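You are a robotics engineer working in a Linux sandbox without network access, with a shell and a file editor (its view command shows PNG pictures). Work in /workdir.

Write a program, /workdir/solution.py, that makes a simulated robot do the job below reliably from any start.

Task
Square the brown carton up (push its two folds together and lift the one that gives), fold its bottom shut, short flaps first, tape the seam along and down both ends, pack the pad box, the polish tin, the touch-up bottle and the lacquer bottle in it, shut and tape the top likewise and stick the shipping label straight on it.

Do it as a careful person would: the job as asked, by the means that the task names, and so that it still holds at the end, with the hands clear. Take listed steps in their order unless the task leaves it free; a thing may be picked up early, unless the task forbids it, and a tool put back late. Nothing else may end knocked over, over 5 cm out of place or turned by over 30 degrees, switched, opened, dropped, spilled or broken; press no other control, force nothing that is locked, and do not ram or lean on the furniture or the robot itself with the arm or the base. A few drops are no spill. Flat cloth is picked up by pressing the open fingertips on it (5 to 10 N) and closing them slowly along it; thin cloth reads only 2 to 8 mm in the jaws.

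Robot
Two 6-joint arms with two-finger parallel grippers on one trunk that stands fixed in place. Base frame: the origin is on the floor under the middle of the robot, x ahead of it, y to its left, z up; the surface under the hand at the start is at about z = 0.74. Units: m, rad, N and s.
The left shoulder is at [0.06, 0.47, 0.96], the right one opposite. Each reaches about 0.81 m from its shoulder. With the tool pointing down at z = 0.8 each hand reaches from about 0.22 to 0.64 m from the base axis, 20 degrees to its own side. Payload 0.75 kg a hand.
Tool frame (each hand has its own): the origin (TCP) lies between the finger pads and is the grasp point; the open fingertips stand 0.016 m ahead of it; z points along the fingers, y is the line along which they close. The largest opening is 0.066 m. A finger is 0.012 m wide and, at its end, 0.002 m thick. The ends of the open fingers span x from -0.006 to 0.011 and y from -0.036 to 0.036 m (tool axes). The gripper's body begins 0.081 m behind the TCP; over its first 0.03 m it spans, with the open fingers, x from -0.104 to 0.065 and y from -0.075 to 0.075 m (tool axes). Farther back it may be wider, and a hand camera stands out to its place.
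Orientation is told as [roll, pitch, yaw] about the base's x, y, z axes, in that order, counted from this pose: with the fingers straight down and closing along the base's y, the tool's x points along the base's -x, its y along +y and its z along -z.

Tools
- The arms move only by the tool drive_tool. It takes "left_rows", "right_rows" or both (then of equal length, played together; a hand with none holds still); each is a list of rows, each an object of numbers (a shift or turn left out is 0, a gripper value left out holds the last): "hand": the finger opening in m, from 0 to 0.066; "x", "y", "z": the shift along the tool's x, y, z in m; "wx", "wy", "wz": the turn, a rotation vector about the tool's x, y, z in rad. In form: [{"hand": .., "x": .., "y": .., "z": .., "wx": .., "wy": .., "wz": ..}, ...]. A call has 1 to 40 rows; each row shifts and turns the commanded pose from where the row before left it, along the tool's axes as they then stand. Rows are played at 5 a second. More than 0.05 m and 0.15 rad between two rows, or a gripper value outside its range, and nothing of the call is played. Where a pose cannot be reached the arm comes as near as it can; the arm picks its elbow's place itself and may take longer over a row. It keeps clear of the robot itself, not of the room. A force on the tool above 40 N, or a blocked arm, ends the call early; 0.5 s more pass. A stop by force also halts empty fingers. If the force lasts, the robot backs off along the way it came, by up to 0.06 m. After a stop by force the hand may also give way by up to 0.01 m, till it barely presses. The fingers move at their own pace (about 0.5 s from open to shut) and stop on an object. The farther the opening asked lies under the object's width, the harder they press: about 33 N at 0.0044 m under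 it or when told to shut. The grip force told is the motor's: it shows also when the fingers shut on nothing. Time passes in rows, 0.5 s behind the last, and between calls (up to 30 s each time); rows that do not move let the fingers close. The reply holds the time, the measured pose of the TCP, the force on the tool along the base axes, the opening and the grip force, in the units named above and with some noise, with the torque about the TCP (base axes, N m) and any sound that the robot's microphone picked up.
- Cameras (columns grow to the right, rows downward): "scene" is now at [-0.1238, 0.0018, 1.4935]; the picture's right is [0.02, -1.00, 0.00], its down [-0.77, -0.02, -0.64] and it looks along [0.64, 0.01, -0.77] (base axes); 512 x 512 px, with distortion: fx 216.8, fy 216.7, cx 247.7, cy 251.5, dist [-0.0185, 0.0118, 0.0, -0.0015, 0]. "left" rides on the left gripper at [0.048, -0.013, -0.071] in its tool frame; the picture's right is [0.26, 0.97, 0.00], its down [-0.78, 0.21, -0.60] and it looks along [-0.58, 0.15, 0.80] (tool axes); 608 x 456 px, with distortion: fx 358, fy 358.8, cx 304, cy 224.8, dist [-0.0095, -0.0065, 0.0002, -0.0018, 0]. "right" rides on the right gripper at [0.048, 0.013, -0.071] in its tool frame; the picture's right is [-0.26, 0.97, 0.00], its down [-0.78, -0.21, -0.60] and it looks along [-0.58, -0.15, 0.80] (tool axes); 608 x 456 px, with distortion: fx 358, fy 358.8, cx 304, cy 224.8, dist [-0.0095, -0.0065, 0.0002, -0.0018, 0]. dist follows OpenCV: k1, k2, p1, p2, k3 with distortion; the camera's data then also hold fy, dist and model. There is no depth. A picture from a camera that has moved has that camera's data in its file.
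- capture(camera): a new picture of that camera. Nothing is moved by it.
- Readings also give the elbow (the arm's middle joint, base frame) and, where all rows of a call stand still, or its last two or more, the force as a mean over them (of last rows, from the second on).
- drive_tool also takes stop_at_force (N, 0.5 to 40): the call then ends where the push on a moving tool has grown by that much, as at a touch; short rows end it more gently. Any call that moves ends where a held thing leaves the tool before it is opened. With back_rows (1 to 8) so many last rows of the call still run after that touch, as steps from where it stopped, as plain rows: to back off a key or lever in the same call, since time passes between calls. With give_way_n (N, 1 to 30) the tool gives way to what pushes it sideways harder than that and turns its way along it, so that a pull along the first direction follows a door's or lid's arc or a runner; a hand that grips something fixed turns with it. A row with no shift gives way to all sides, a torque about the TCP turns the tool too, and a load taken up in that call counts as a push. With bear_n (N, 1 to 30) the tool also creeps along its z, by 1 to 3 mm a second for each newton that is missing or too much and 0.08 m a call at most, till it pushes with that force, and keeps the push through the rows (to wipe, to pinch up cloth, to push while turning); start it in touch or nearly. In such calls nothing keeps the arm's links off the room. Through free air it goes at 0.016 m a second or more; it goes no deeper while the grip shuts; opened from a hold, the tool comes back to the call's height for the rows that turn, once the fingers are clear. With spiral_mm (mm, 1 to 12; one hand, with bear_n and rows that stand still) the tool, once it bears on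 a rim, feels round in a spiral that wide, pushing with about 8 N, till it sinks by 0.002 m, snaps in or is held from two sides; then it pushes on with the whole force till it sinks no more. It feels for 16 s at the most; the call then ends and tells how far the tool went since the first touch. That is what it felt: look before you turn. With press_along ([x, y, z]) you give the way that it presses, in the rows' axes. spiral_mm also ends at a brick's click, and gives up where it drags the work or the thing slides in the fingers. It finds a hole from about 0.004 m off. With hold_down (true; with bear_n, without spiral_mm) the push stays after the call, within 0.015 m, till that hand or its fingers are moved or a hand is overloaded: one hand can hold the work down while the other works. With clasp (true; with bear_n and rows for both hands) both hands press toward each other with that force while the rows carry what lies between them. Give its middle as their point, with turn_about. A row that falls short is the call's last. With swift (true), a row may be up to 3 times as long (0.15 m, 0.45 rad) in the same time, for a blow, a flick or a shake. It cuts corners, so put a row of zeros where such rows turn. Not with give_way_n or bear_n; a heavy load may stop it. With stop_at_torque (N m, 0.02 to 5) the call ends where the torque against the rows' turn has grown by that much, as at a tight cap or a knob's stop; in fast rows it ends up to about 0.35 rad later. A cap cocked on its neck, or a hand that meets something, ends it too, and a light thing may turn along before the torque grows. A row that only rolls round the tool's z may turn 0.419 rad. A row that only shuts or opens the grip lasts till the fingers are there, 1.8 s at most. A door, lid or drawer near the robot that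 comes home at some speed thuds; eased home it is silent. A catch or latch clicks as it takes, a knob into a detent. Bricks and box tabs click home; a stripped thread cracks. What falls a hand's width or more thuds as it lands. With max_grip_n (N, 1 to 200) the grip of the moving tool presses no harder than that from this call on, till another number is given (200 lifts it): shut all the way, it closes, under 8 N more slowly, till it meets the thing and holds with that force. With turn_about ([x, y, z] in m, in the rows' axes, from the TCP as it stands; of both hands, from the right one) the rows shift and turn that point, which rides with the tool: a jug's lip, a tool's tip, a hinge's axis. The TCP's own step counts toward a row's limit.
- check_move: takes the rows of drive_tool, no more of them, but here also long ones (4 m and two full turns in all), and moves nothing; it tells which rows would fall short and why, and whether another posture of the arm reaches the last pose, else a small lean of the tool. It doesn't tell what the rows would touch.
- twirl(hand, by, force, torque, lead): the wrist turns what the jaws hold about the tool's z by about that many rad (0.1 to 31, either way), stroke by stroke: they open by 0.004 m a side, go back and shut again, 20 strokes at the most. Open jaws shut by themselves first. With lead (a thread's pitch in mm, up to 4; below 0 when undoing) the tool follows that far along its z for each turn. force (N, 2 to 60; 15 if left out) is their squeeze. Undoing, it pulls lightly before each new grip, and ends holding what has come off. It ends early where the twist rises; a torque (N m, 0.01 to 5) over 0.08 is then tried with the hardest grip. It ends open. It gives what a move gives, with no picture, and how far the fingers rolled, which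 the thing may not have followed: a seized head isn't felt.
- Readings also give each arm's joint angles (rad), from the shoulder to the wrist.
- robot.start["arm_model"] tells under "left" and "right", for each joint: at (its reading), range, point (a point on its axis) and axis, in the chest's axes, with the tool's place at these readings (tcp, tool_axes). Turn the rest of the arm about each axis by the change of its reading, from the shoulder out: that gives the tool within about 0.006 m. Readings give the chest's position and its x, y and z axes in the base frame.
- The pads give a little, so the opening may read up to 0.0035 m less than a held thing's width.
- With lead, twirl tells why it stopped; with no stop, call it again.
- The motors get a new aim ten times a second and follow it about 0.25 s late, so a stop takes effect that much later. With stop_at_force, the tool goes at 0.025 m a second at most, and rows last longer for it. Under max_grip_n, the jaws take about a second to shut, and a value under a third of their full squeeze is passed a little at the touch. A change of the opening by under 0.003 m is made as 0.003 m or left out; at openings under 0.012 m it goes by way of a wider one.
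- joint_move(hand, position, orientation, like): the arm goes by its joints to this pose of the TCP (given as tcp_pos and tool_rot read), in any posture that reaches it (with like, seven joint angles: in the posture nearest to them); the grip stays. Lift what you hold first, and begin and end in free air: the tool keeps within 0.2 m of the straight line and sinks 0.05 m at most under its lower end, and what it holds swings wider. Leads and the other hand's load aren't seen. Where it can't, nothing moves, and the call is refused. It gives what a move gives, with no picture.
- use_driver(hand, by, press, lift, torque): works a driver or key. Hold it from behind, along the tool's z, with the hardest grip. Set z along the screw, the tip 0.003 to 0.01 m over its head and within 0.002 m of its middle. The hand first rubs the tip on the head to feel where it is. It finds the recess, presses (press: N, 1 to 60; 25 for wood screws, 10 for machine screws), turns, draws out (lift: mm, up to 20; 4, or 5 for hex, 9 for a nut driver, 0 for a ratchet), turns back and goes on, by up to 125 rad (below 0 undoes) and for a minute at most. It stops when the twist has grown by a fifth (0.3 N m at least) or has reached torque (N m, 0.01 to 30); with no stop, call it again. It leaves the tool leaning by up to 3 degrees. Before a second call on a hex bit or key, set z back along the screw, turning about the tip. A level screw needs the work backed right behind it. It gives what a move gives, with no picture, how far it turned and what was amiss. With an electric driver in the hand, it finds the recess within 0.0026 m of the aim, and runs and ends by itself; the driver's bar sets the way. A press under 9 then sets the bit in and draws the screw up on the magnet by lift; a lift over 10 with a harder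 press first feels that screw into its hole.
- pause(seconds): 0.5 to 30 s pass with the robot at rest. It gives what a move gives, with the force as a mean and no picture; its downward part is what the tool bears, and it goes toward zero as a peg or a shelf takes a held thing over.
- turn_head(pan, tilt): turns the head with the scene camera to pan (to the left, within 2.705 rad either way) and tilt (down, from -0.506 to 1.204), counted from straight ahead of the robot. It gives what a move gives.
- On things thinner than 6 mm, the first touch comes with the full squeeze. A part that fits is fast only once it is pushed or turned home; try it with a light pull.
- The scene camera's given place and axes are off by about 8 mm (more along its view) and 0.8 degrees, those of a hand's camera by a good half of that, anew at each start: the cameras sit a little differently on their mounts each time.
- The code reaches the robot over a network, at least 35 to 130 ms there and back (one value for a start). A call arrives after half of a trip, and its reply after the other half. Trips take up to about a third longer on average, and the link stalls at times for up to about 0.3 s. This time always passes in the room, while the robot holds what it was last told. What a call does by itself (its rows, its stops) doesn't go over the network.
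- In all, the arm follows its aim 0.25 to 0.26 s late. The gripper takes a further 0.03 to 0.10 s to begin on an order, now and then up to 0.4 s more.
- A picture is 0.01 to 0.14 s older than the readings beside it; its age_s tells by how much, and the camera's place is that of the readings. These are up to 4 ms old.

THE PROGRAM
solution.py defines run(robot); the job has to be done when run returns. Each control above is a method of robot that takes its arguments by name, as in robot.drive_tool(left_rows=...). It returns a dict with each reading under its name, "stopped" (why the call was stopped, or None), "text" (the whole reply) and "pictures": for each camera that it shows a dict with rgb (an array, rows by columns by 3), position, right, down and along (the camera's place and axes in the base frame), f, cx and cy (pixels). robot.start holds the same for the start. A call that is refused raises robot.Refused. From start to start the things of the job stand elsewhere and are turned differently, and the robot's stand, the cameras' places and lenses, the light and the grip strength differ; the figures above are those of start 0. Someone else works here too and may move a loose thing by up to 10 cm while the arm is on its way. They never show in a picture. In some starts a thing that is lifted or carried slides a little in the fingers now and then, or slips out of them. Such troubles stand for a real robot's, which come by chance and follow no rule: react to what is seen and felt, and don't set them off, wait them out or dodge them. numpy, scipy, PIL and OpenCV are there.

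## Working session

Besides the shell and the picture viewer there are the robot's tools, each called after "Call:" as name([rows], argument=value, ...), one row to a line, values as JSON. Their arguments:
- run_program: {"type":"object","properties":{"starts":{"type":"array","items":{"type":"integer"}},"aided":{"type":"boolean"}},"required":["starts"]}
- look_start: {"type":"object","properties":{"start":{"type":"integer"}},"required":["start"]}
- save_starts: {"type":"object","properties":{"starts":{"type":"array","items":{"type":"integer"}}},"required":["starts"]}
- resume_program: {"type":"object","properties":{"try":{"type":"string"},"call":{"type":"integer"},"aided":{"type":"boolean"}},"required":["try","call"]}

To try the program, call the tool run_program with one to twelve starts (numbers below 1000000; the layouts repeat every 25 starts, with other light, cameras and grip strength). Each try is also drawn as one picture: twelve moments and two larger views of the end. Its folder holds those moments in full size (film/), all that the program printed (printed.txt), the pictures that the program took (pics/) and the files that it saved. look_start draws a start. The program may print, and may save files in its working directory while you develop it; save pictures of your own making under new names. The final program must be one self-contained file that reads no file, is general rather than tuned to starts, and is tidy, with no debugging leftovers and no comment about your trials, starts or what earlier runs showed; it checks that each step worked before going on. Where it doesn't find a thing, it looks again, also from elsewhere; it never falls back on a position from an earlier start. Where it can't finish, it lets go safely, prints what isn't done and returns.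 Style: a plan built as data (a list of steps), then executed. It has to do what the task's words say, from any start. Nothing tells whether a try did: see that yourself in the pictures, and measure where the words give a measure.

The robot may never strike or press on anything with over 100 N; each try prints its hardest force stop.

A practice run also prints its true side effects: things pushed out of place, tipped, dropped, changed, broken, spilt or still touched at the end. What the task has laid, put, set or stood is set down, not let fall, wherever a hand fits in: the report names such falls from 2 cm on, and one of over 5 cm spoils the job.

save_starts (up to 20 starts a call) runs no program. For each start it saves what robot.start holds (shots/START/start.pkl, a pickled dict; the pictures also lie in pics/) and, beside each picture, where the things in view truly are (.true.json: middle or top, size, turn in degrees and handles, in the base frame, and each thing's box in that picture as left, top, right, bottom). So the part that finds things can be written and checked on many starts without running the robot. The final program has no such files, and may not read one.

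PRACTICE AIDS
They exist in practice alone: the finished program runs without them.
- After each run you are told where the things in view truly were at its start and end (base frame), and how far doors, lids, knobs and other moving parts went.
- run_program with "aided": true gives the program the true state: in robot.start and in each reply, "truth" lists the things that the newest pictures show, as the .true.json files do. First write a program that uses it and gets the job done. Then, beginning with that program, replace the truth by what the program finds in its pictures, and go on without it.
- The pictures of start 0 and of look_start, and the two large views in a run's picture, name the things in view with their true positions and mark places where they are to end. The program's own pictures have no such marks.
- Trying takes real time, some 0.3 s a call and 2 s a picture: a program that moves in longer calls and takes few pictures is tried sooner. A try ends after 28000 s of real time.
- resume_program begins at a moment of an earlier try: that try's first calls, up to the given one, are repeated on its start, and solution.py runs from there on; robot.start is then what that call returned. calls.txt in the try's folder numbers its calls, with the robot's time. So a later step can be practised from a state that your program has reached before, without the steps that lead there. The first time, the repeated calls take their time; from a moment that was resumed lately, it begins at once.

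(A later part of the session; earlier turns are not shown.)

```bash
cd /workdir && cat src/f_tape.py src/g_goods.py; cat dev/hook.py dev/exp.py dev/dry.py dev/off.py mk.sh
```

```text
# ---------------------------------------------------------------- taping
# The gun's frame lies in its roller, with x away from the handle, y toward the roll and z up as it lies.

def gun_grasp(x, y, z, pitch):
    return Frame(vec(x, y, z), rot_y(-math.radians(pitch)) @ HAND_DOWN @ yawed(180))


GUN_GRASP = gun_grasp(-0.187, 0.0316, -0.003, 10)       # the tool as it takes the lying gun
GUN_HANGING = gun_grasp(-0.193, 0.033, -0.007, 52)      # and once the gun has swung down to its stop
GUN_BALLS = np.array([(x, y, z, 0.018) for x, y in ((0, 0), (-0.012, 0.018), (-0.035, 0.03)) for z in (-0.014, 0.014)]
                     + [(-0.105 + 0.027 * cos(a), 0.06 + 0.027 * sin(a), 0, 0.034) for a in range(0, 360, 60)]
                     + [(x, 0.0316, 0, 0.02) for x in np.linspace(-0.17, -0.283, 5)])


def gun_load(grasp):
    balls = np.c_[grasp.local(GUN_BALLS[:, :3]), GUN_BALLS[:, 3]]
    return Load(balls, 0.35, grasp.local((-0.11, 0.04, 0)), grasp.local(ZERO))


def gun_pose(box, grasp):
    """The roller at `along` and `height` from the middle of the lid, the handle raised by `pitch`."""
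    def pose(_, along, height, pitch, push_along, push_up):
        seam = box.R[:, 0]
        x, y = -seam * cos(pitch) - UP * sin(pitch), -seam * sin(pitch) + UP * cos(pitch)
        gun = Frame(box.at(along, 0, CARD + height), np.c_[x, y, np.cross(x, y)])
        return Way(*(gun * grasp), force=seam * push_along + UP * push_up)
    return pose


def hold_pose(box):
    """The right hand's open fingertips on the lid, one on each long flap."""
    def pose(_, along, across, height, push):
        R = leaning(heading(box.yaw + 40), 30)
        return fingertips_at(box.at(along, across, CARD + height), R, TIP_FRONT, WIDE, -UP * push)
    return pose


TAIL = 0.055
GUN_NEAR = [(-0.142, -0.01, 92, 0, 0), (-0.13, -TAIL, 92, 0, 0)]
GUN_UP_WALL = [GUN_NEAR[-1], (-0.115, -TAIL, 92, 0, 0), (-0.115, -TAIL, 92, 5, 0), (-0.115, -0.012, 92, 5, 1),
               (-0.115, -0.004, 92, 0, 1), (-0.117, 0.017, 92, 0, 1), (-0.095, 0.017, 92, 1, 0),
               (-0.092, 0.012, 92, 0, -7), (-0.08, 0.012, 92, 1, -8)]
GUN_ALONG = [GUN_UP_WALL[-1], (0, 0.012, 62, 1, -8), (0.088, 0.012, 38, 1, -8)]
GUN_DOWN_WALL = [GUN_ALONG[-1], (0.1, 0.012, 35, 1, -6), (0.112, 0.01, 35, 2, 0), (0.123, 0.006, 35, 2, 0),
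                 (0.123, -0.012, 35, 0, -1), (0.115, -0.012, 35, -5, -1), (0.115, -0.03, 35, -5, -2),
                 (0.115, -TAIL - 0.003, 35, -5, -2)]
GUN_CUT = [GUN_DOWN_WALL[-1], (0.115, -TAIL, 58, -5, 0)]
GUN_AWAY = [GUN_CUT[-1], (0.115, -TAIL, 58, 0, 0), (0.135, -0.05, 58, 0, 0), (0.135, 0.03, 58, 0, 0)]
HOLD_FAR = [(0.06, 0, 0.07, 0), (0.06, 0, 0.04, 0), (0.06, 0, 0, 20)]
HOLD_ASIDE = [HOLD_FAR[-1], (0.06, 0, 0, 0), (0.06, 0, 0.03, 0), (-0.03, -0.16, 0.05, 0)]
HOLD_NEAR = [HOLD_ASIDE[-1], (-0.05, 0, 0.04, 0), (-0.05, 0, 0.005, 0), (-0.05, 0, 0, 0), (-0.05, 0, 0, 15)]
HOLD_AWAY = [HOLD_NEAR[-1], (-0.05, 0, 0, 0), (-0.05, 0, 0.03, 0), HOLD_ASIDE[-1]]
GUN_KEYS = GUN_NEAR + GUN_UP_WALL + GUN_ALONG + GUN_DOWN_WALL + GUN_CUT + GUN_AWAY
HOLD_KEYS = HOLD_FAR + HOLD_ASIDE + HOLD_NEAR + HOLD_AWAY


def note_gun(job, gun):
    job.gun = gun
    job.body.things['gun'] = [block(gun, (-0.16, 0.013), (-0.013, 0.114), (-0.029, 0.029)),
                              block(gun, (-0.296, -0.16), (0.02, 0.043), (-0.029, 0.016))]


def take_gun(job):
    """Takes the gun by its handle, gently at first so that it swings down to its stop as it is lifted."""
    body = job.body
    way = Way(*(job.gun * GUN_GRASP), 0.05)
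    body.travel({'left': [raised(way, 0.08), way, raised(way, 0.26)]})
    body.glide({'left': raised(way, 0.03)})
    body.settle('left')
    body.glide({'left': way}, step=0.008)
    body.grip('left', 0.0, max_grip_n=12)
    body.wait(1)
    del body.things['gun']
    body.shift('left', UP * 0.16, step=0.008)
    body.wait(1)
    body.grip('left', 0.0, max_grip_n=200)
    body.arms['left'].load, body.arms['left'].opening = gun_load(GUN_HANGING), 0.02
    body.shift('left', UP * 0.08)
    return GUN_HANGING


def put_gun_back(job):
    body = job.body
    way = Way(*(job.gun * GUN_GRASP))
    body.travel({'left': [raised(way, 0.22), way]}, step=0.025)
    body.glide({'left': raised(way, 0.145)}, step=0.015)
    body.arms['left'].load = EMPTY
    body.grip('left', 0.0, max_grip_n=12)
    body.glide({'left': raised(way, 0.002)}, step=0.008)
    body.grip('left', 0.05, max_grip_n=200)
    body.shift('left', UP * 0.08, step=0.015)
    note_gun(job, job.gun)


def lay_tape(job, grasp):
    """One strip: up the near end wall, along the seam and down the far one, while the right hand holds the lid."""
    body = job.body
    gun, hold = gun_pose(job.box, grasp), hold_pose(job.box)
    body.approach(['left'], gun, GUN_KEYS)
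    body.sweep(['left'], gun, GUN_NEAR)
    body.settle('left')
    body.approach(['right'], hold, HOLD_KEYS)
    body.sweep(['right'], hold, HOLD_FAR, step=0.005)
    body.sweep(['left'], gun, GUN_UP_WALL, step=0.005)
    body.sweep(['right'], hold, HOLD_ASIDE, step=0.015)
    body.sweep(['left'], gun, GUN_ALONG, step=0.006)
    body.sweep(['right'], hold, HOLD_NEAR, step=0.012)
    body.sweep(['left'], gun, GUN_DOWN_WALL, step=0.005)
    body.sweep(['left'], gun, GUN_CUT, step=0.006)
    body.sweep(['left'], gun, GUN_AWAY)
    body.sweep(['right'], hold, HOLD_AWAY, step=0.015)


# ---------------------------------------------------------------- the goods
# A good's frame lies in the middle of its underside; the pad box's x runs along its length.

SQUEEZE = 12


def note_good(job, good, frame):
    job.places[good.name] = frame
    job.body.things[good.name] = [block(frame, (-good.length / 2, good.length / 2),
                                        (-good.width / 2, good.width / 2), (0, good.height))]


def hold_on(good, facing, lean, offset=0.0, roll=0, skew=0):
    """The tool in a good's frame: its bulky side toward `facing`, its pads `offset` along from the middle."""
    R = yawed(facing + skew) @ turn_about((1, 0, 0), roll) @ leaning(vec(1, 0, 0), lean)
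    return Frame(heading(facing) * offset + UP * good.grip_height - R @ vec(TIP_MIDDLE, 0, TIP - 0.007), R)


def facings(good):
    return range(0, 360, 15 if good.length == good.width else 180)


def hold_styles(good):
    """The leans and slants that a good may be taken with, the plainest first."""
    leans = range(10, 61, 10)
    if good.length == good.width:
        return [(lean,) for lean in leans]
    styles = itertools.product((0, *leans), (0, -0.015, -0.025), (0, -8, 8, -16, 16), (0, -10, 10, -20, 20))
    return sorted(styles, key=lambda style: np.abs(style) @ (0.5, 800, 2.5, 2))


def descent(side, way, height):
    """Ways that come straight down to this one, leaning away from the shoulder where the reach needs it."""
    def easiest(tool):
        return max(map(leeway, joint_choices(side, tool)), default=-1)

    wanted, sideways = min(0.2, easiest(way) - 0.005), np.cross(way.p - SHOULDER[side], UP)
    ways, lean = [way], 0
    for rise in height * np.linspace(0, 1, 6 + int(height / 0.015))[1:] ** 1.3:
        while easiest(high := Way(way.p + UP * rise, turn_about(sideways, lean) @ way.R)) < wanted and lean < 40:
            lean += 2
        ways.insert(0, high)
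    return ways


def ease_of(job, side, tool, ignore):
    """How well an arm can come down to a tool pose, by its leeway and its gap to other things; or None."""
    if max(map(leeway, joint_choices(side, tool)), default=-1) < 0.035:
        return None
    ways = descent(side, Way(*tool), 0.06)
    start, least = best_start(side, ways)
    if least < 0.03:
        return None
    q = trace(side, ways, start)[-1]
    gap = job.body.room(side, q, WIDE, ignore)[1:-1].min()
    hand = job.body.arms[side].balls(q)[8:]
    if gap < 0.004 or abs(q[4]) < 0.15 or (hand[:, 2] - hand[:, 3]).min() < TABLE + 0.005:
        return None
    return 3 * min(least, 0.2) + 15 * min(gap, 0.03) - 0.08 * abs(q[5]) - 0.05 * abs(q[3])


def best_facing(job, side, good, frames, style):
    """Of all these frames and facings, the easiest to hold a good in: its ease, the frame and the hold."""
    options = [(ease, frame, hold) for frame in frames for facing in facings(good)
               if (ease := ease_of(job, side, frame * (hold := hold_on(good, facing, *style)), [good.name]))]
    return max(options, key=lambda option: option[0], default=None)


def pick_good(job, good, side, hold):
    body, frame = job.body, job.places[good.name]
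    ways = descent(side, Way(*(frame * hold)), 0.06)
    ways[0] = ways[0]._replace(opening=min(WIDE, good.grip_width + 0.03))
    body.travel({side: ways})
    body.follow({side: ways[1:4]})
    body.settle(side)
    body.follow({side: ways[4:]})
    body.grip(side, 0.0, max_grip_n=SQUEEZE)
    body.wait(0.5)
    print('held', body.opening(side), body.miss(side))
    del body.things[good.name]
    radius = norm((good.length, good.height)) / 2
    body.arms[side].load = Load(np.array([[*hold.local(UP * good.height / 2), radius]]))
    body.arms[side].opening = good.grip_width
    body.follow({side: [way._replace(opening=None) for way in ways[-2::-1]]})


def set_good(job, good, side, hold, frame, height):
    body = job.body
    ways = descent(side, raised(Way(*(frame * hold)), 0.002), height)
    body.travel({side: ways}, step=0.025)
    middle = len(ways) // 3
    body.follow({side: ways[1:middle]})
    body.settle(side)
    body.follow({side: ways[middle:]})
    body.arms[side].load = EMPTY
    body.grip(side, min(WIDE, body.opening(side) + 0.014), max_grip_n=200)
    body.follow({side: ways[-2::-1]})


# ======== dev only
import pickle, glob, time, traceback
np.set_printoptions(suppress=True, linewidth=200, precision=4)
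class Proxy:
    def __init__(s, robot, n=0):
        s._r = robot; s.start = robot.start; s.Refused = robot.Refused; s.n = n; s.truth = robot.start.get('truth'); s.ncap = 0; s.last = robot.start; s.tag = ''
    def __getattr__(s, name):
        if name.startswith('_'): raise AttributeError(name)
        f = getattr(s._r, name)
        def call(**k):
            r = f(**k); s.n += 1
            if r.get('truth'): s.truth = r['truth']
            if name == 'capture':
                c = k['camera']; pickle.dump(dict(cam=c, tag=s.tag, n=s.n, pic=r['pictures'][c], rep={a: v for a, v in s.last.items() if a not in ('pictures', 'text', 'truth')}, truth=r.get('truth')), open('cap%03d.pkl' % s.ncap, 'wb')); s.ncap += 1
            else:
                s.last = r
                for l in r['text'].split('\n'):
                    if l and not l.startswith(('left_', 'right_', 'time:', 'chest ', 'head pan', 'left joints allow', 'right joints allow', 'stops so far', 'truth')): print('   >', s.n, l[:160])
            return r
        return call
def truths(job): return {x['name'].replace('brown carton', 'c').replace(' ', '_'): x for x in job.body.robot.truth or []}
def tt(job, tag='', more=(), cam='scene'):
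    r = job.body.robot; r.tag = tag
    if cam: r.capture(camera=cam)
    t = truths(job); o = []
    for n, x in t.items():
        if 'now' in x and (abs(x['now']) > 1.5 or 'wall' in n) and 'back_wall' not in n: o.append('%s=%d' % (''.join(w[0] for w in n.replace('back', 'k').split('_')[1:3]), x['now']))
    o.sort()
    if 'c_inside' in t: o.append('in %s y%d' % (t['c_inside']['top'], t['c_inside']['yaw']))
    for n in ('c',) + tuple(more):
        if n in t: x = t[n]; o.append('%s %s y%d t%d' % (n, x['centre'], x['yaw'], x['tilt']))
    print('  T#%d' % r.n, tag, ' '.join(o), '| miss', *[np.round(job.body.miss(s) * 1000).astype(int) for s in SIDES])
def true_box(job, z, near):
    t = truths(job); c = t['c']; yaw = near + wrap(c['yaw'] - near, 180); n = heading(yaw + 90)
    k = next(x for m, x in t.items() if m.startswith('c_') and 'centre' in x and 'front' not in m)
    p = vec(*c['centre']) + n * 0.0715 * np.sign((vec(*k['centre']) - c['centre']) @ n)
    if 'c_left_wall' in t and 'c_right_wall' in t: p = (vec(*t['c_left_wall']['centre']) + t['c_right_wall']['centre']) / 2
    return level(p[0], p[1], z, yaw)
def save(job, name):
    r = job.body.robot; job.body.robot = None; rep = job.body.reply; job.body.reply = {k: v for k, v in rep.items() if k != 'pictures'}
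    open('state%04d.pkl' % r.n, 'wb').write(dumps(job))
    job.body.robot = r; job.body.reply = rep; print('== saved at call', r.n, 't=%d' % rep.get('time', 0), name)
import io
class P_(pickle.Pickler):
    def persistent_id(s, o):
        if (isinstance(o, type) or callable(o)) and getattr(o, '__name__', None) in globals() and globals()[o.__name__] is o: return o.__name__
class U_(pickle.Unpickler):
    def persistent_load(s, n): return globals()[n]
def dumps(o): f = io.BytesIO(); P_(f).dump(o); return f.getvalue()
def load(robot, run, call):
    job = U_(open(glob.glob('/workdir/runs/%03d_start*/state%04d.pkl' % (run, call) if isinstance(run, int) else '/workdir/runs/%s/state%04d.pkl' % (run, call))[0], 'rb')).load()
    job.body.robot = Proxy(robot, call); return job
DQ1 = {'left': [-0.2, -0.1, 0.5, 0.2, -0.9, -3.2], 'right': [1.0, 0.1, -0.3, -2.9, -0.2, -1.5]}
def look_way(side, target, direction, dist, right):
    s = -INWARD[side]; cam = Frame(vec(0.048, -0.013 * s, -0.071), axes_from(vec(-0.58, 0.15 * s, 0.80), vec(0.26 * s, 0.97, 0)))
    d = unit(direction); return Way(*(Frame(np.asarray(target) - d * dist, axes_from(d, vec(*right))) * cam.inverse))
JOB = [None]; LOG = [True]
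def _wrap(name):
    f = getattr(Body, name)
    def g(self, *a, **k):
        r = f(self, *a, **k)
        if LOG[0] and JOB[0] is not None:
            import sys
            tt(JOB[0], sys._getframe(1).f_code.co_name + (' ' + ','.join('%.3g' % v for v in a[2][-1]) if name == 'sweep' else ' wait') + ' ' + ''.join(x[0] for x in self.sounds[-9:]), getattr(JOB[0], 'cur', ()))
        return r
    setattr(Body, name, g)
_wrap('sweep'); _wrap('wait')
def true_thing(job, name):
    t = truths(job).get(name.replace(' ', '_'))
    if t is None:
        job.body.rest(*SIDES); job.body.robot.capture(camera='scene'); t = truths(job)[name.replace(' ', '_')]
    return t
def true_good(job, g): t = true_thing(job, g.name); note_good(job, g, level(*t['centre'][:2], t['foot_top_z'][0], t['yaw']))
def true_flat(job, angle=2): t = true_thing(job, 'c'); lay_carton(job, level(*t['centre'][:2], TABLE, t['yaw'] + 90), angle)
def true_gun(job): t = true_thing(job, 'red tape gun'); note_gun(job, level(*t['centre'], t['yaw']) * level(.1415, -.0505, 0, 0))
_route = Body.route
def route(self, side, goal, opening):
    names = ['table', 'deck', 'foot', 'foot', 'post'] + [n for n, bs in self.things.items() for _ in bs] + ['arm']
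    for w, q in (('start', self.arms[side].q), ('goal', goal)):
        g = self.room(side, q, opening)
        if g.min() < 0: print('  ! route', side, w, names[g.argmin()], round(g.min(), 3))
    return _route(self, side, goal, opening)
Body.route = route
class J: pass
PACK = {'pad box': ((0.038, 0, 0), (15, -0.02)), 'polish tin': ((-0.036, 0, 0), (-5,)), 'touch-up bottle': ((-0.004, 0.043, 90), (15,)), 'lacquer bottle': ((-0.004, -0.043, -90), (5,))}
def see(job, z, near, **k):
    tt(job, 'see'); stand_box(job, true_box(job, z, near), **k); print('box', job.box.p, job.box.yaw)
def close(job, z, flare=0):
    fold_short_flaps(job); see(job, z, 41, flare=0.05 * (flare > 0)); save(job, 'short')
    fold_long_flaps(job, flare); see(job, z, 41, flaps=0.05); save(job, 'long')
    job.body.rest('right'); g = take_gun(job); job.cur = ['red_tape_gun']; lay_tape(job, g); print(job.body.sounds); job.body.rest('right'); put_gun_back(job); see(job, z, 41, flaps=0.005); true_gun(job); job.cur = (); save(job, 'taped')
def run(robot):
    job = load(robot, 59, 122); JOB[0] = job; b = job.body
    see(job, .9115, 90); slide_box(job, level(.345, .025, .9115, 41)); see(job, .9115, 41); save(job, 'site')
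    flare_long_flaps(job); see(job, .9115, 41, flare=0.05); save(job, 'flared')
    close(job, .9115, 42)
    slide_box(job, level(.36, -.04, .9115, 90)); see(job, .9115, 90, flaps=0.005)
    roll_box(job, (*job.box.p[:2], 0.843, job.box.yaw, 180), (0.36, -0.04, 0.8115, 90, 0), 0.882); see(job, .8425, 90); save(job, 'flipped')
    slide_box(job, level(.34, .015, .8425, 41)); see(job, .8425, 41); save(job, 'site')
    flare_long_flaps(job); see(job, .8425, 41, flare=0.05); b.rest('left'); save(job, 'flared')
    side = 'right'; box = job.box
    for g in GOODS:
        job.cur = [g.name.replace(' ', '_')]; (s, n, f), style = PACK[g.name]
        _, fr, hold = best_facing(job, side, g, [job.places[g.name]], style)
        pick_good(job, g, side, hold)
        floor = .7475 if g.height < .05 else .745
        to = box * level(s, n, floor - box.p[2], f - azimuth_of(-hold.R[:, 0])); print('to', to.p, to.yaw)
        set_good(job, g, side, hold, to, 0.195); tt(job, 'in', job.cur, cam=side); save(job, g.name)
    job.cur = (); see(job, .8425, 41, flare=0.05)
    close(job, .8425, 42)
# dry run of dev/exp.py on the fake robot (start 1)
exec(open('/workdir/dev/off.py').read()); exec(open('/workdir/dev/exp.py').read())
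import sys
F=Fake(startof(1)); _load=load
def load(robot,run,call):
    job=_load(F,run,call); F.__init__(job.body.reply); job.body.robot=F
    for h in SIDES: F.T[h]=job.body.arms[h].aim
    return job
Proxy=lambda *r:F
def tt(job,tag='',*a,**k):
    if '-v' in sys.argv: print('%4d'%F.t,tag,*[np.round(job.body.arms[h].q,2) for h in SIDES],'gap %.3f'%gap_between(*[job.body.arms[h].balls() for h in SIDES]))
save=lambda job,n: print('save',n,F.t)
o=lay(1); POS={g.name:level(*o[g.name]['centre'][:2],TABLE,o[g.name]['yaw']) for g in GOODS}
true_thing=lambda job,n: o['brown carton' if n=='c' else n]
def true_good(job,g): note_good(job,g,POS[g.name] if g.name in MOVED or g.name not in job.places else job.places[g.name])
MOVED=set(); _sg=set_good
def set_good(job,g,side,hold,to,h): POS[g.name]=to; MOVED.add(g.name); _sg(job,g,side,hold,to,h)
_dc=drag_carton
def drag_carton(job,goal): _dc(job,goal); o['brown carton']=dict(centre=goal.p,yaw=goal.yaw-90)
LAST=[SQUARING_PLACE]
def true_box(job,z,near): return level(*LAST[0].p[:2],z,near)
_sb=slide_box
def slide_box(job,goal): _sb(job,goal); LAST[0]=goal
_rb=roll_box
def roll_box(job,a,b,h): _rb(job,a,b,h); LAST[0]=SQUARING_PLACE
if "-d" in sys.argv:
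    _d=descent
    def descent(s,w,h):
        o=_d(s,w,h)
        if h>.1: print("lean",[(round(x.p[2]-w.p[2],2),round(np.degrees(norm(turn_between(x.R,w.R))))) for x in o[:9]])
        return o
run(None); print(F.t)
# offline: exec src + hook, fake kinematic robot
import glob
for f in sorted(glob.glob('/workdir/src/*.py'))+['/workdir/dev/hook.py']: exec(compile(open(f).read(),f,'exec'))
exec(open('/workdir/dev/lay.py').read().split("if __name__")[0])
class Fake:
    class Refused(Exception): pass
    def __init__(s,start):
        s.start=start; s.r={k:v for k,v in start.items() if k!='pictures'}; s.t=0; s.held={}
        s.T={h:Arm.read_tool(type('a',(),{'side':h}),start) for h in SIDES}; s.q={h:np.delete(vec(*start[h+'_joint angles']),2) for h in SIDES}
    def rep(s):
        r=dict(s.r); r['stopped']=None; r['text']=''; r['time']=s.t
        for h in SIDES:
            r[h+'_tcp_pos']=s.T[h].p.tolist(); r[h+'_tool_rot']=Rotation.from_matrix(s.T[h].R@HAND_DOWN).as_euler('xyz').tolist(); r[h+'_joint angles']=np.insert(s.q[h],2,0).tolist()
        return r
    def drive_tool(s,left_rows=(),right_rows=(),**k):
        for h,rows in (('left',left_rows),('right',right_rows)):
            assert len(rows)<=40
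            for r in rows:
                d=vec(*[r.get(a,0) for a in 'xyz']); w=vec(*[r.get('w'+a,0) for a in 'xyz']); assert norm(d)<=.05 and norm(w)<=.15
                s.T[h]=s.T[h]*Frame(d,turn(w)); q=joints_near(h,s.T[h],s.q[h])
                if q is None: print('FAKE out of reach',h)
                else: s.q[h]=q
                if 'hand' in r: s.r[h+'_opening']=max(r['hand'],s.held.get(h,0))
        s.t+=max(len(left_rows),len(right_rows))/5+.6; return s.rep()
    def joint_move(s,hand,position,orientation,like):
        s.T[hand]=Frame(vec(*position),Rotation.from_euler('xyz',orientation).as_matrix()@HAND_DOWN); s.q[hand]=joints_near(hand,s.T[hand],np.delete(like,2)); s.t+=1; return s.rep()
    def pause(s,seconds): s.t+=seconds; return s.rep()
    def turn_head(s,pan,tilt): return s.rep()
    def capture(s,camera): return {'pictures':{camera:None}}
def startof(n): return pickle.load(open('/workdir/shots/%d/start.pkl'%n,'rb'))
#!/bin/sh
cd /workdir
if [ "$1" = final ]; then cat src/*.py > solution.py; else cat src/*.py dev/hook.py dev/exp.py > solution.py; fi
python -m py_compile solution.py && echo built
```

```bash
cd /workdir && ls runs | tail -5; cat runs/064_start1/printed.txt | cut -c1-220; ls runs/064_start1 runs/064_start1/film runs/064_start1/pics | head -80; cat dev/mont.py dev/crop.py
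```

```text
060_start1
061_start1
062_start1
063_start1
064_start1
  T#123 see lw=87 rw=87 in [0.362, -0.038, 0.906] y-88 c [0.291, -0.04, 0.861] y-88 t90 | miss [-1 -1  0] [2 0 0]
box [ 0.3625 -0.041   0.9115] 92.0
  T#127 slide_box 0.345,0.025,0.911,36,0.03,0.05  lw=88 rw=88 in [0.343, 0.022, 0.906] y-138 c [0.295, 0.076, 0.861] y-138 t90 | miss [-1 -2  1] [ 3 -1  1]
  T#128 see lw=88 rw=88 in [0.343, 0.022, 0.906] y-138 c [0.295, 0.076, 0.861] y-138 t90 | miss [-1 -2  1] [ 3 -1  1]
box [0.3415 0.021  0.9115] 42.0
== saved at call 128 t=250 site
  T#131 bend_flaps 0,0.055,0.02,0  kb=-1 lw=88 rw=88 in [0.345, 0.021, 0.906] y-138 c [0.297, 0.074, 0.861] y-138 t90 | miss [ 0 -1  5] [0 1 1]
  T#135 bend_flaps -72,0.05,0,6  fb=-82 ft=3 kb=-83 lw=87 rw=87 in [0.341, 0.026, 0.906] y-138 c [0.293, 0.079, 0.861] y-138 t90 | miss [-2  5 -7] [ 6 -4 -5]
  T#137 bend_flaps wait  fb=-82 ft=3 kb=-84 lw=87 rw=87 in [0.34, 0.026, 0.906] y-138 c [0.293, 0.079, 0.861] y-138 t90 | miss [-2  5 -8] [ 5 -5 -6]
  T#139 bend_flaps -30,0.085,0.04,0  fb=-46 ft=1 kb=-47 lw=87 rw=87 in [0.341, 0.025, 0.906] y-138 c [0.293, 0.079, 0.861] y-138 t90 | miss [-2  2 -7] [ 2 -3 -3]
  T#140 see fb=-46 ft=1 kb=-47 lw=87 rw=87 in [0.341, 0.025, 0.906] y-138 c [0.293, 0.079, 0.861] y-138 t90 | miss [-2  2 -7] [ 2 -3 -3]
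box [0.339  0.023  0.9115] 42.0
== saved at call 140 t=272 flared
  T#143 bend_flaps 0,0.06,0.008,0  fb=-46 kb=-47 lw=87 rw=87 in [0.341, 0.025, 0.906] y-138 c [0.293, 0.079, 0.861] y-138 t90 | miss [-1 -1  0] [ 1 -2  0]
  T#146 bend_flaps 149,0.047,0,6  fb=-46 kb=-47 lb=145 lw=87 rb=147 rw=87 in [0.345, 0.026, 0.906] y-138 c [0.297, 0.079, 0.861] y-138 t90 | miss [7 5 0] [0 0 1]
  T#148 bend_flaps wait  fb=-46 kb=-47 lb=148 lw=87 rb=147 rw=87 in [0.345, 0.026, 0.906] y-138 c [0.297, 0.079, 0.861] y-138 t90 | miss [ 7  6 -3] [-2  0  3]
  T#150 bend_flaps 0,0.07,0.03,0  fb=-46 kb=-47 lb=95 lw=87 rb=95 rw=87 in [0.345, 0.025, 0.906] y-138 c [0.296, 0.079, 0.861] y-138 t90 | miss [-1  0 -1] [2 1 4]
  T#151 see fb=-46 kb=-47 lb=95 lw=87 rb=95 rw=87 in [0.345, 0.025, 0.906] y-138 c [0.296, 0.079, 0.861] y-138 t90 | miss [-1  0 -1] [2 1 4]
box [0.3425 0.023  0.9115] 42.0
== saved at call 151 t=325 short
  T#154 bend_flaps -42,0.045,0.004,0  fb=-41 kb=-41 kt=1 lb=93 lw=87 rb=93 rw=87 in [0.345, 0.025, 0.906] y-138 c [0.297, 0.079, 0.861] y-138 t90 | miss [-1  0  0] [ 4 -2  4]
   > 157 stopped in row 21 (right hand): the arm was blocked (hand on something outside); the commanded pose is now the measured one
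Traceback (most recent call last):
  File "solution.py", line 1096, in run
    close(job, .9115, 42)
    ~~~~~^^^^^^^^^^^^^^^^
  File "solution.py", line 1090, in close
    fold_long_flaps(job, flare); see(job, z, 41, flaps=0.05); save(job, 'long')
    ~~~~~~~~~~~~~~~^^^^^^^^^^^^
  File "solution.py", line 776, in fold_long_flaps
    bend_flaps(job, long_flap_pose(job.box),
    ~~~~~~~~~~^^^^^^^^^^^^^^^^^^^^^^^^^^^^^^
  File "solution.py", line 761, in bend_flaps
    body.sweep(SIDES, pose, bend, step=0.004)
    ~~~~~~~~~~^^^^^^^^^^^^^^^^^^^^^^^^^^^^^^^
  File "solution.py", line 1061, in g
    r = f(self, *a, **k)
  File "solution.py", line 440, in sweep
    self.follow({side: [pose(side, *key) for key in between] for side in sides})
    ~~~~~~~~~~~^^^^^^^^^^^^^^^^^^^^^^^^^^^^^^^^^^^^^^^^^^^^^^^^^^^^^^^^^^^^^^^^^
  File "solution.py", line 424, in follow
    self.play(tracks, **options)
    ~~~~~~~~~^^^^^^^^^^^^^^^^^^^
  File "solution.py", line 415, in play
    self.take(self.robot.drive_tool(**{s + '_rows': r[first:first + 40] for s, r in rows.items()}, **options))
    ~~~~~~~~~^^^^^^^^^^^^^^^^^^^^^^^^^^^^^^^^^^^^^^^^^^^^^^^^^^^^^^^^^^^^^^^^^^^^^^^^^^^^^^^^^^^^^^^^^^^^^^^^^
  File "solution.py", line 392, in take
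    raise Stopped(reply['stopped'] or 'a hand fell short')
<run_path>.Stopped: stopped in row 21 (right hand): the arm was blocked (hand on something outside); the commanded pose is now the measured one
runs/064_start1:
calls.txt
cap000.pkl
cap001.pkl
cap002.pkl
cap003.pkl
cap004.pkl
cap005.pkl
cap006.pkl
cap007.pkl
cap008.pkl
cap009.pkl
cap010.pkl
cap011.pkl
cap012.pkl
cap013.pkl
film
film.png
pics
printed.txt
solution.py
state0128.pkl
state0140.pkl
state0151.pkl

runs/064_start1/film:
00_231s.png
01_232s.png
02_250s.png
03_251s.png
04_265s.png
05_268s.png
06_273s.png
07_279s.png
08_319s.png
09_326s.png
10_326s.png
11_341s.png

runs/064_start1/pics:
152_scene.json
152_scene.png
153_scene.json
153_scene.png
158_scene.json
158_scene.png
159_scene.json
159_scene.png
162_scene.json
162_scene.png
166_scene.json
166_scene.png
168_scene.json
168_scene.png
170_scene.json
170_scene.png
171_scene.json
171_scene.png
174_scene.json
174_scene.png
177_scene.json
177_scene.png
180_scene.json
180_scene.png
182_scene.json
182_scene.png
183_scene.json
183_scene.png
186_scene.json
186_scene.png
import sys,pickle,glob,cv2,numpy as np
run=glob.glob('/workdir/runs/%03d_*'%int(sys.argv[1]))[0]
sc=float(sys.argv[2]); cols=int(sys.argv[3])
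fs=sorted(glob.glob(run+'/cap*.pkl'))
idx=[int(a) for a in sys.argv[4:]] or range(len(fs))
ims=[]
for i in idx:
    d=pickle.load(open(fs[i],'rb')); im=np.ascontiguousarray(d['pic']['rgb'][:,:,::-1])
    if d['cam']!='scene': im=cv2.rotate(im,cv2.ROTATE_180)
    else: im=cv2.resize(im[130:358,96:400],(608,456),interpolation=cv2.INTER_CUBIC)
    im=cv2.resize(im,None,fx=sc,fy=sc,interpolation=cv2.INTER_AREA if sc<1 else cv2.INTER_CUBIC)
    cv2.putText(im,'%d %s %s'%(i,d['cam'][0],d['tag']),(4,14),0,0.45,(0,255,255),1); ims.append(im)
while len(ims)%cols: ims.append(ims[0]*0)
cv2.imwrite('/tmp/m.png',np.vstack([np.hstack(ims[i:i+cols]) for i in range(0,len(ims),cols)]))
import sys,pickle,glob,cv2,numpy as np
# crop.py RUN x0 y0 x1 y1 scale cols idx..  (coords in the 180-rotated hand picture)
run=glob.glob('/workdir/runs/%03d_*'%int(sys.argv[1]))[0]
x0,y0,x1,y1=map(int,sys.argv[2:6]); sc=float(sys.argv[6]); cols=int(sys.argv[7])
fs=sorted(glob.glob(run+'/cap*.pkl')); ims=[]
for i in [int(a) for a in sys.argv[8:]] or range(len(fs)):
    d=pickle.load(open(fs[i],'rb')); im=np.ascontiguousarray(d['pic']['rgb'][:,:,::-1])
    if d['cam']!='scene': im=cv2.rotate(im,cv2.ROTATE_180)
    im=cv2.resize(im[y0:y1,x0:x1],None,fx=sc,fy=sc,interpolation=cv2.INTER_CUBIC)
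    cv2.putText(im,'%d %s %s'%(i,d['cam'][0],d['tag']),(4,14),0,0.45,(0,255,255),1); ims.append(im)
while len(ims)%cols: ims.append(ims[0]*0)
cv2.imwrite('/tmp/m.png',np.vstack([np.hstack(ims[i:i+cols]) for i in range(0,len(ims),cols)]))
```

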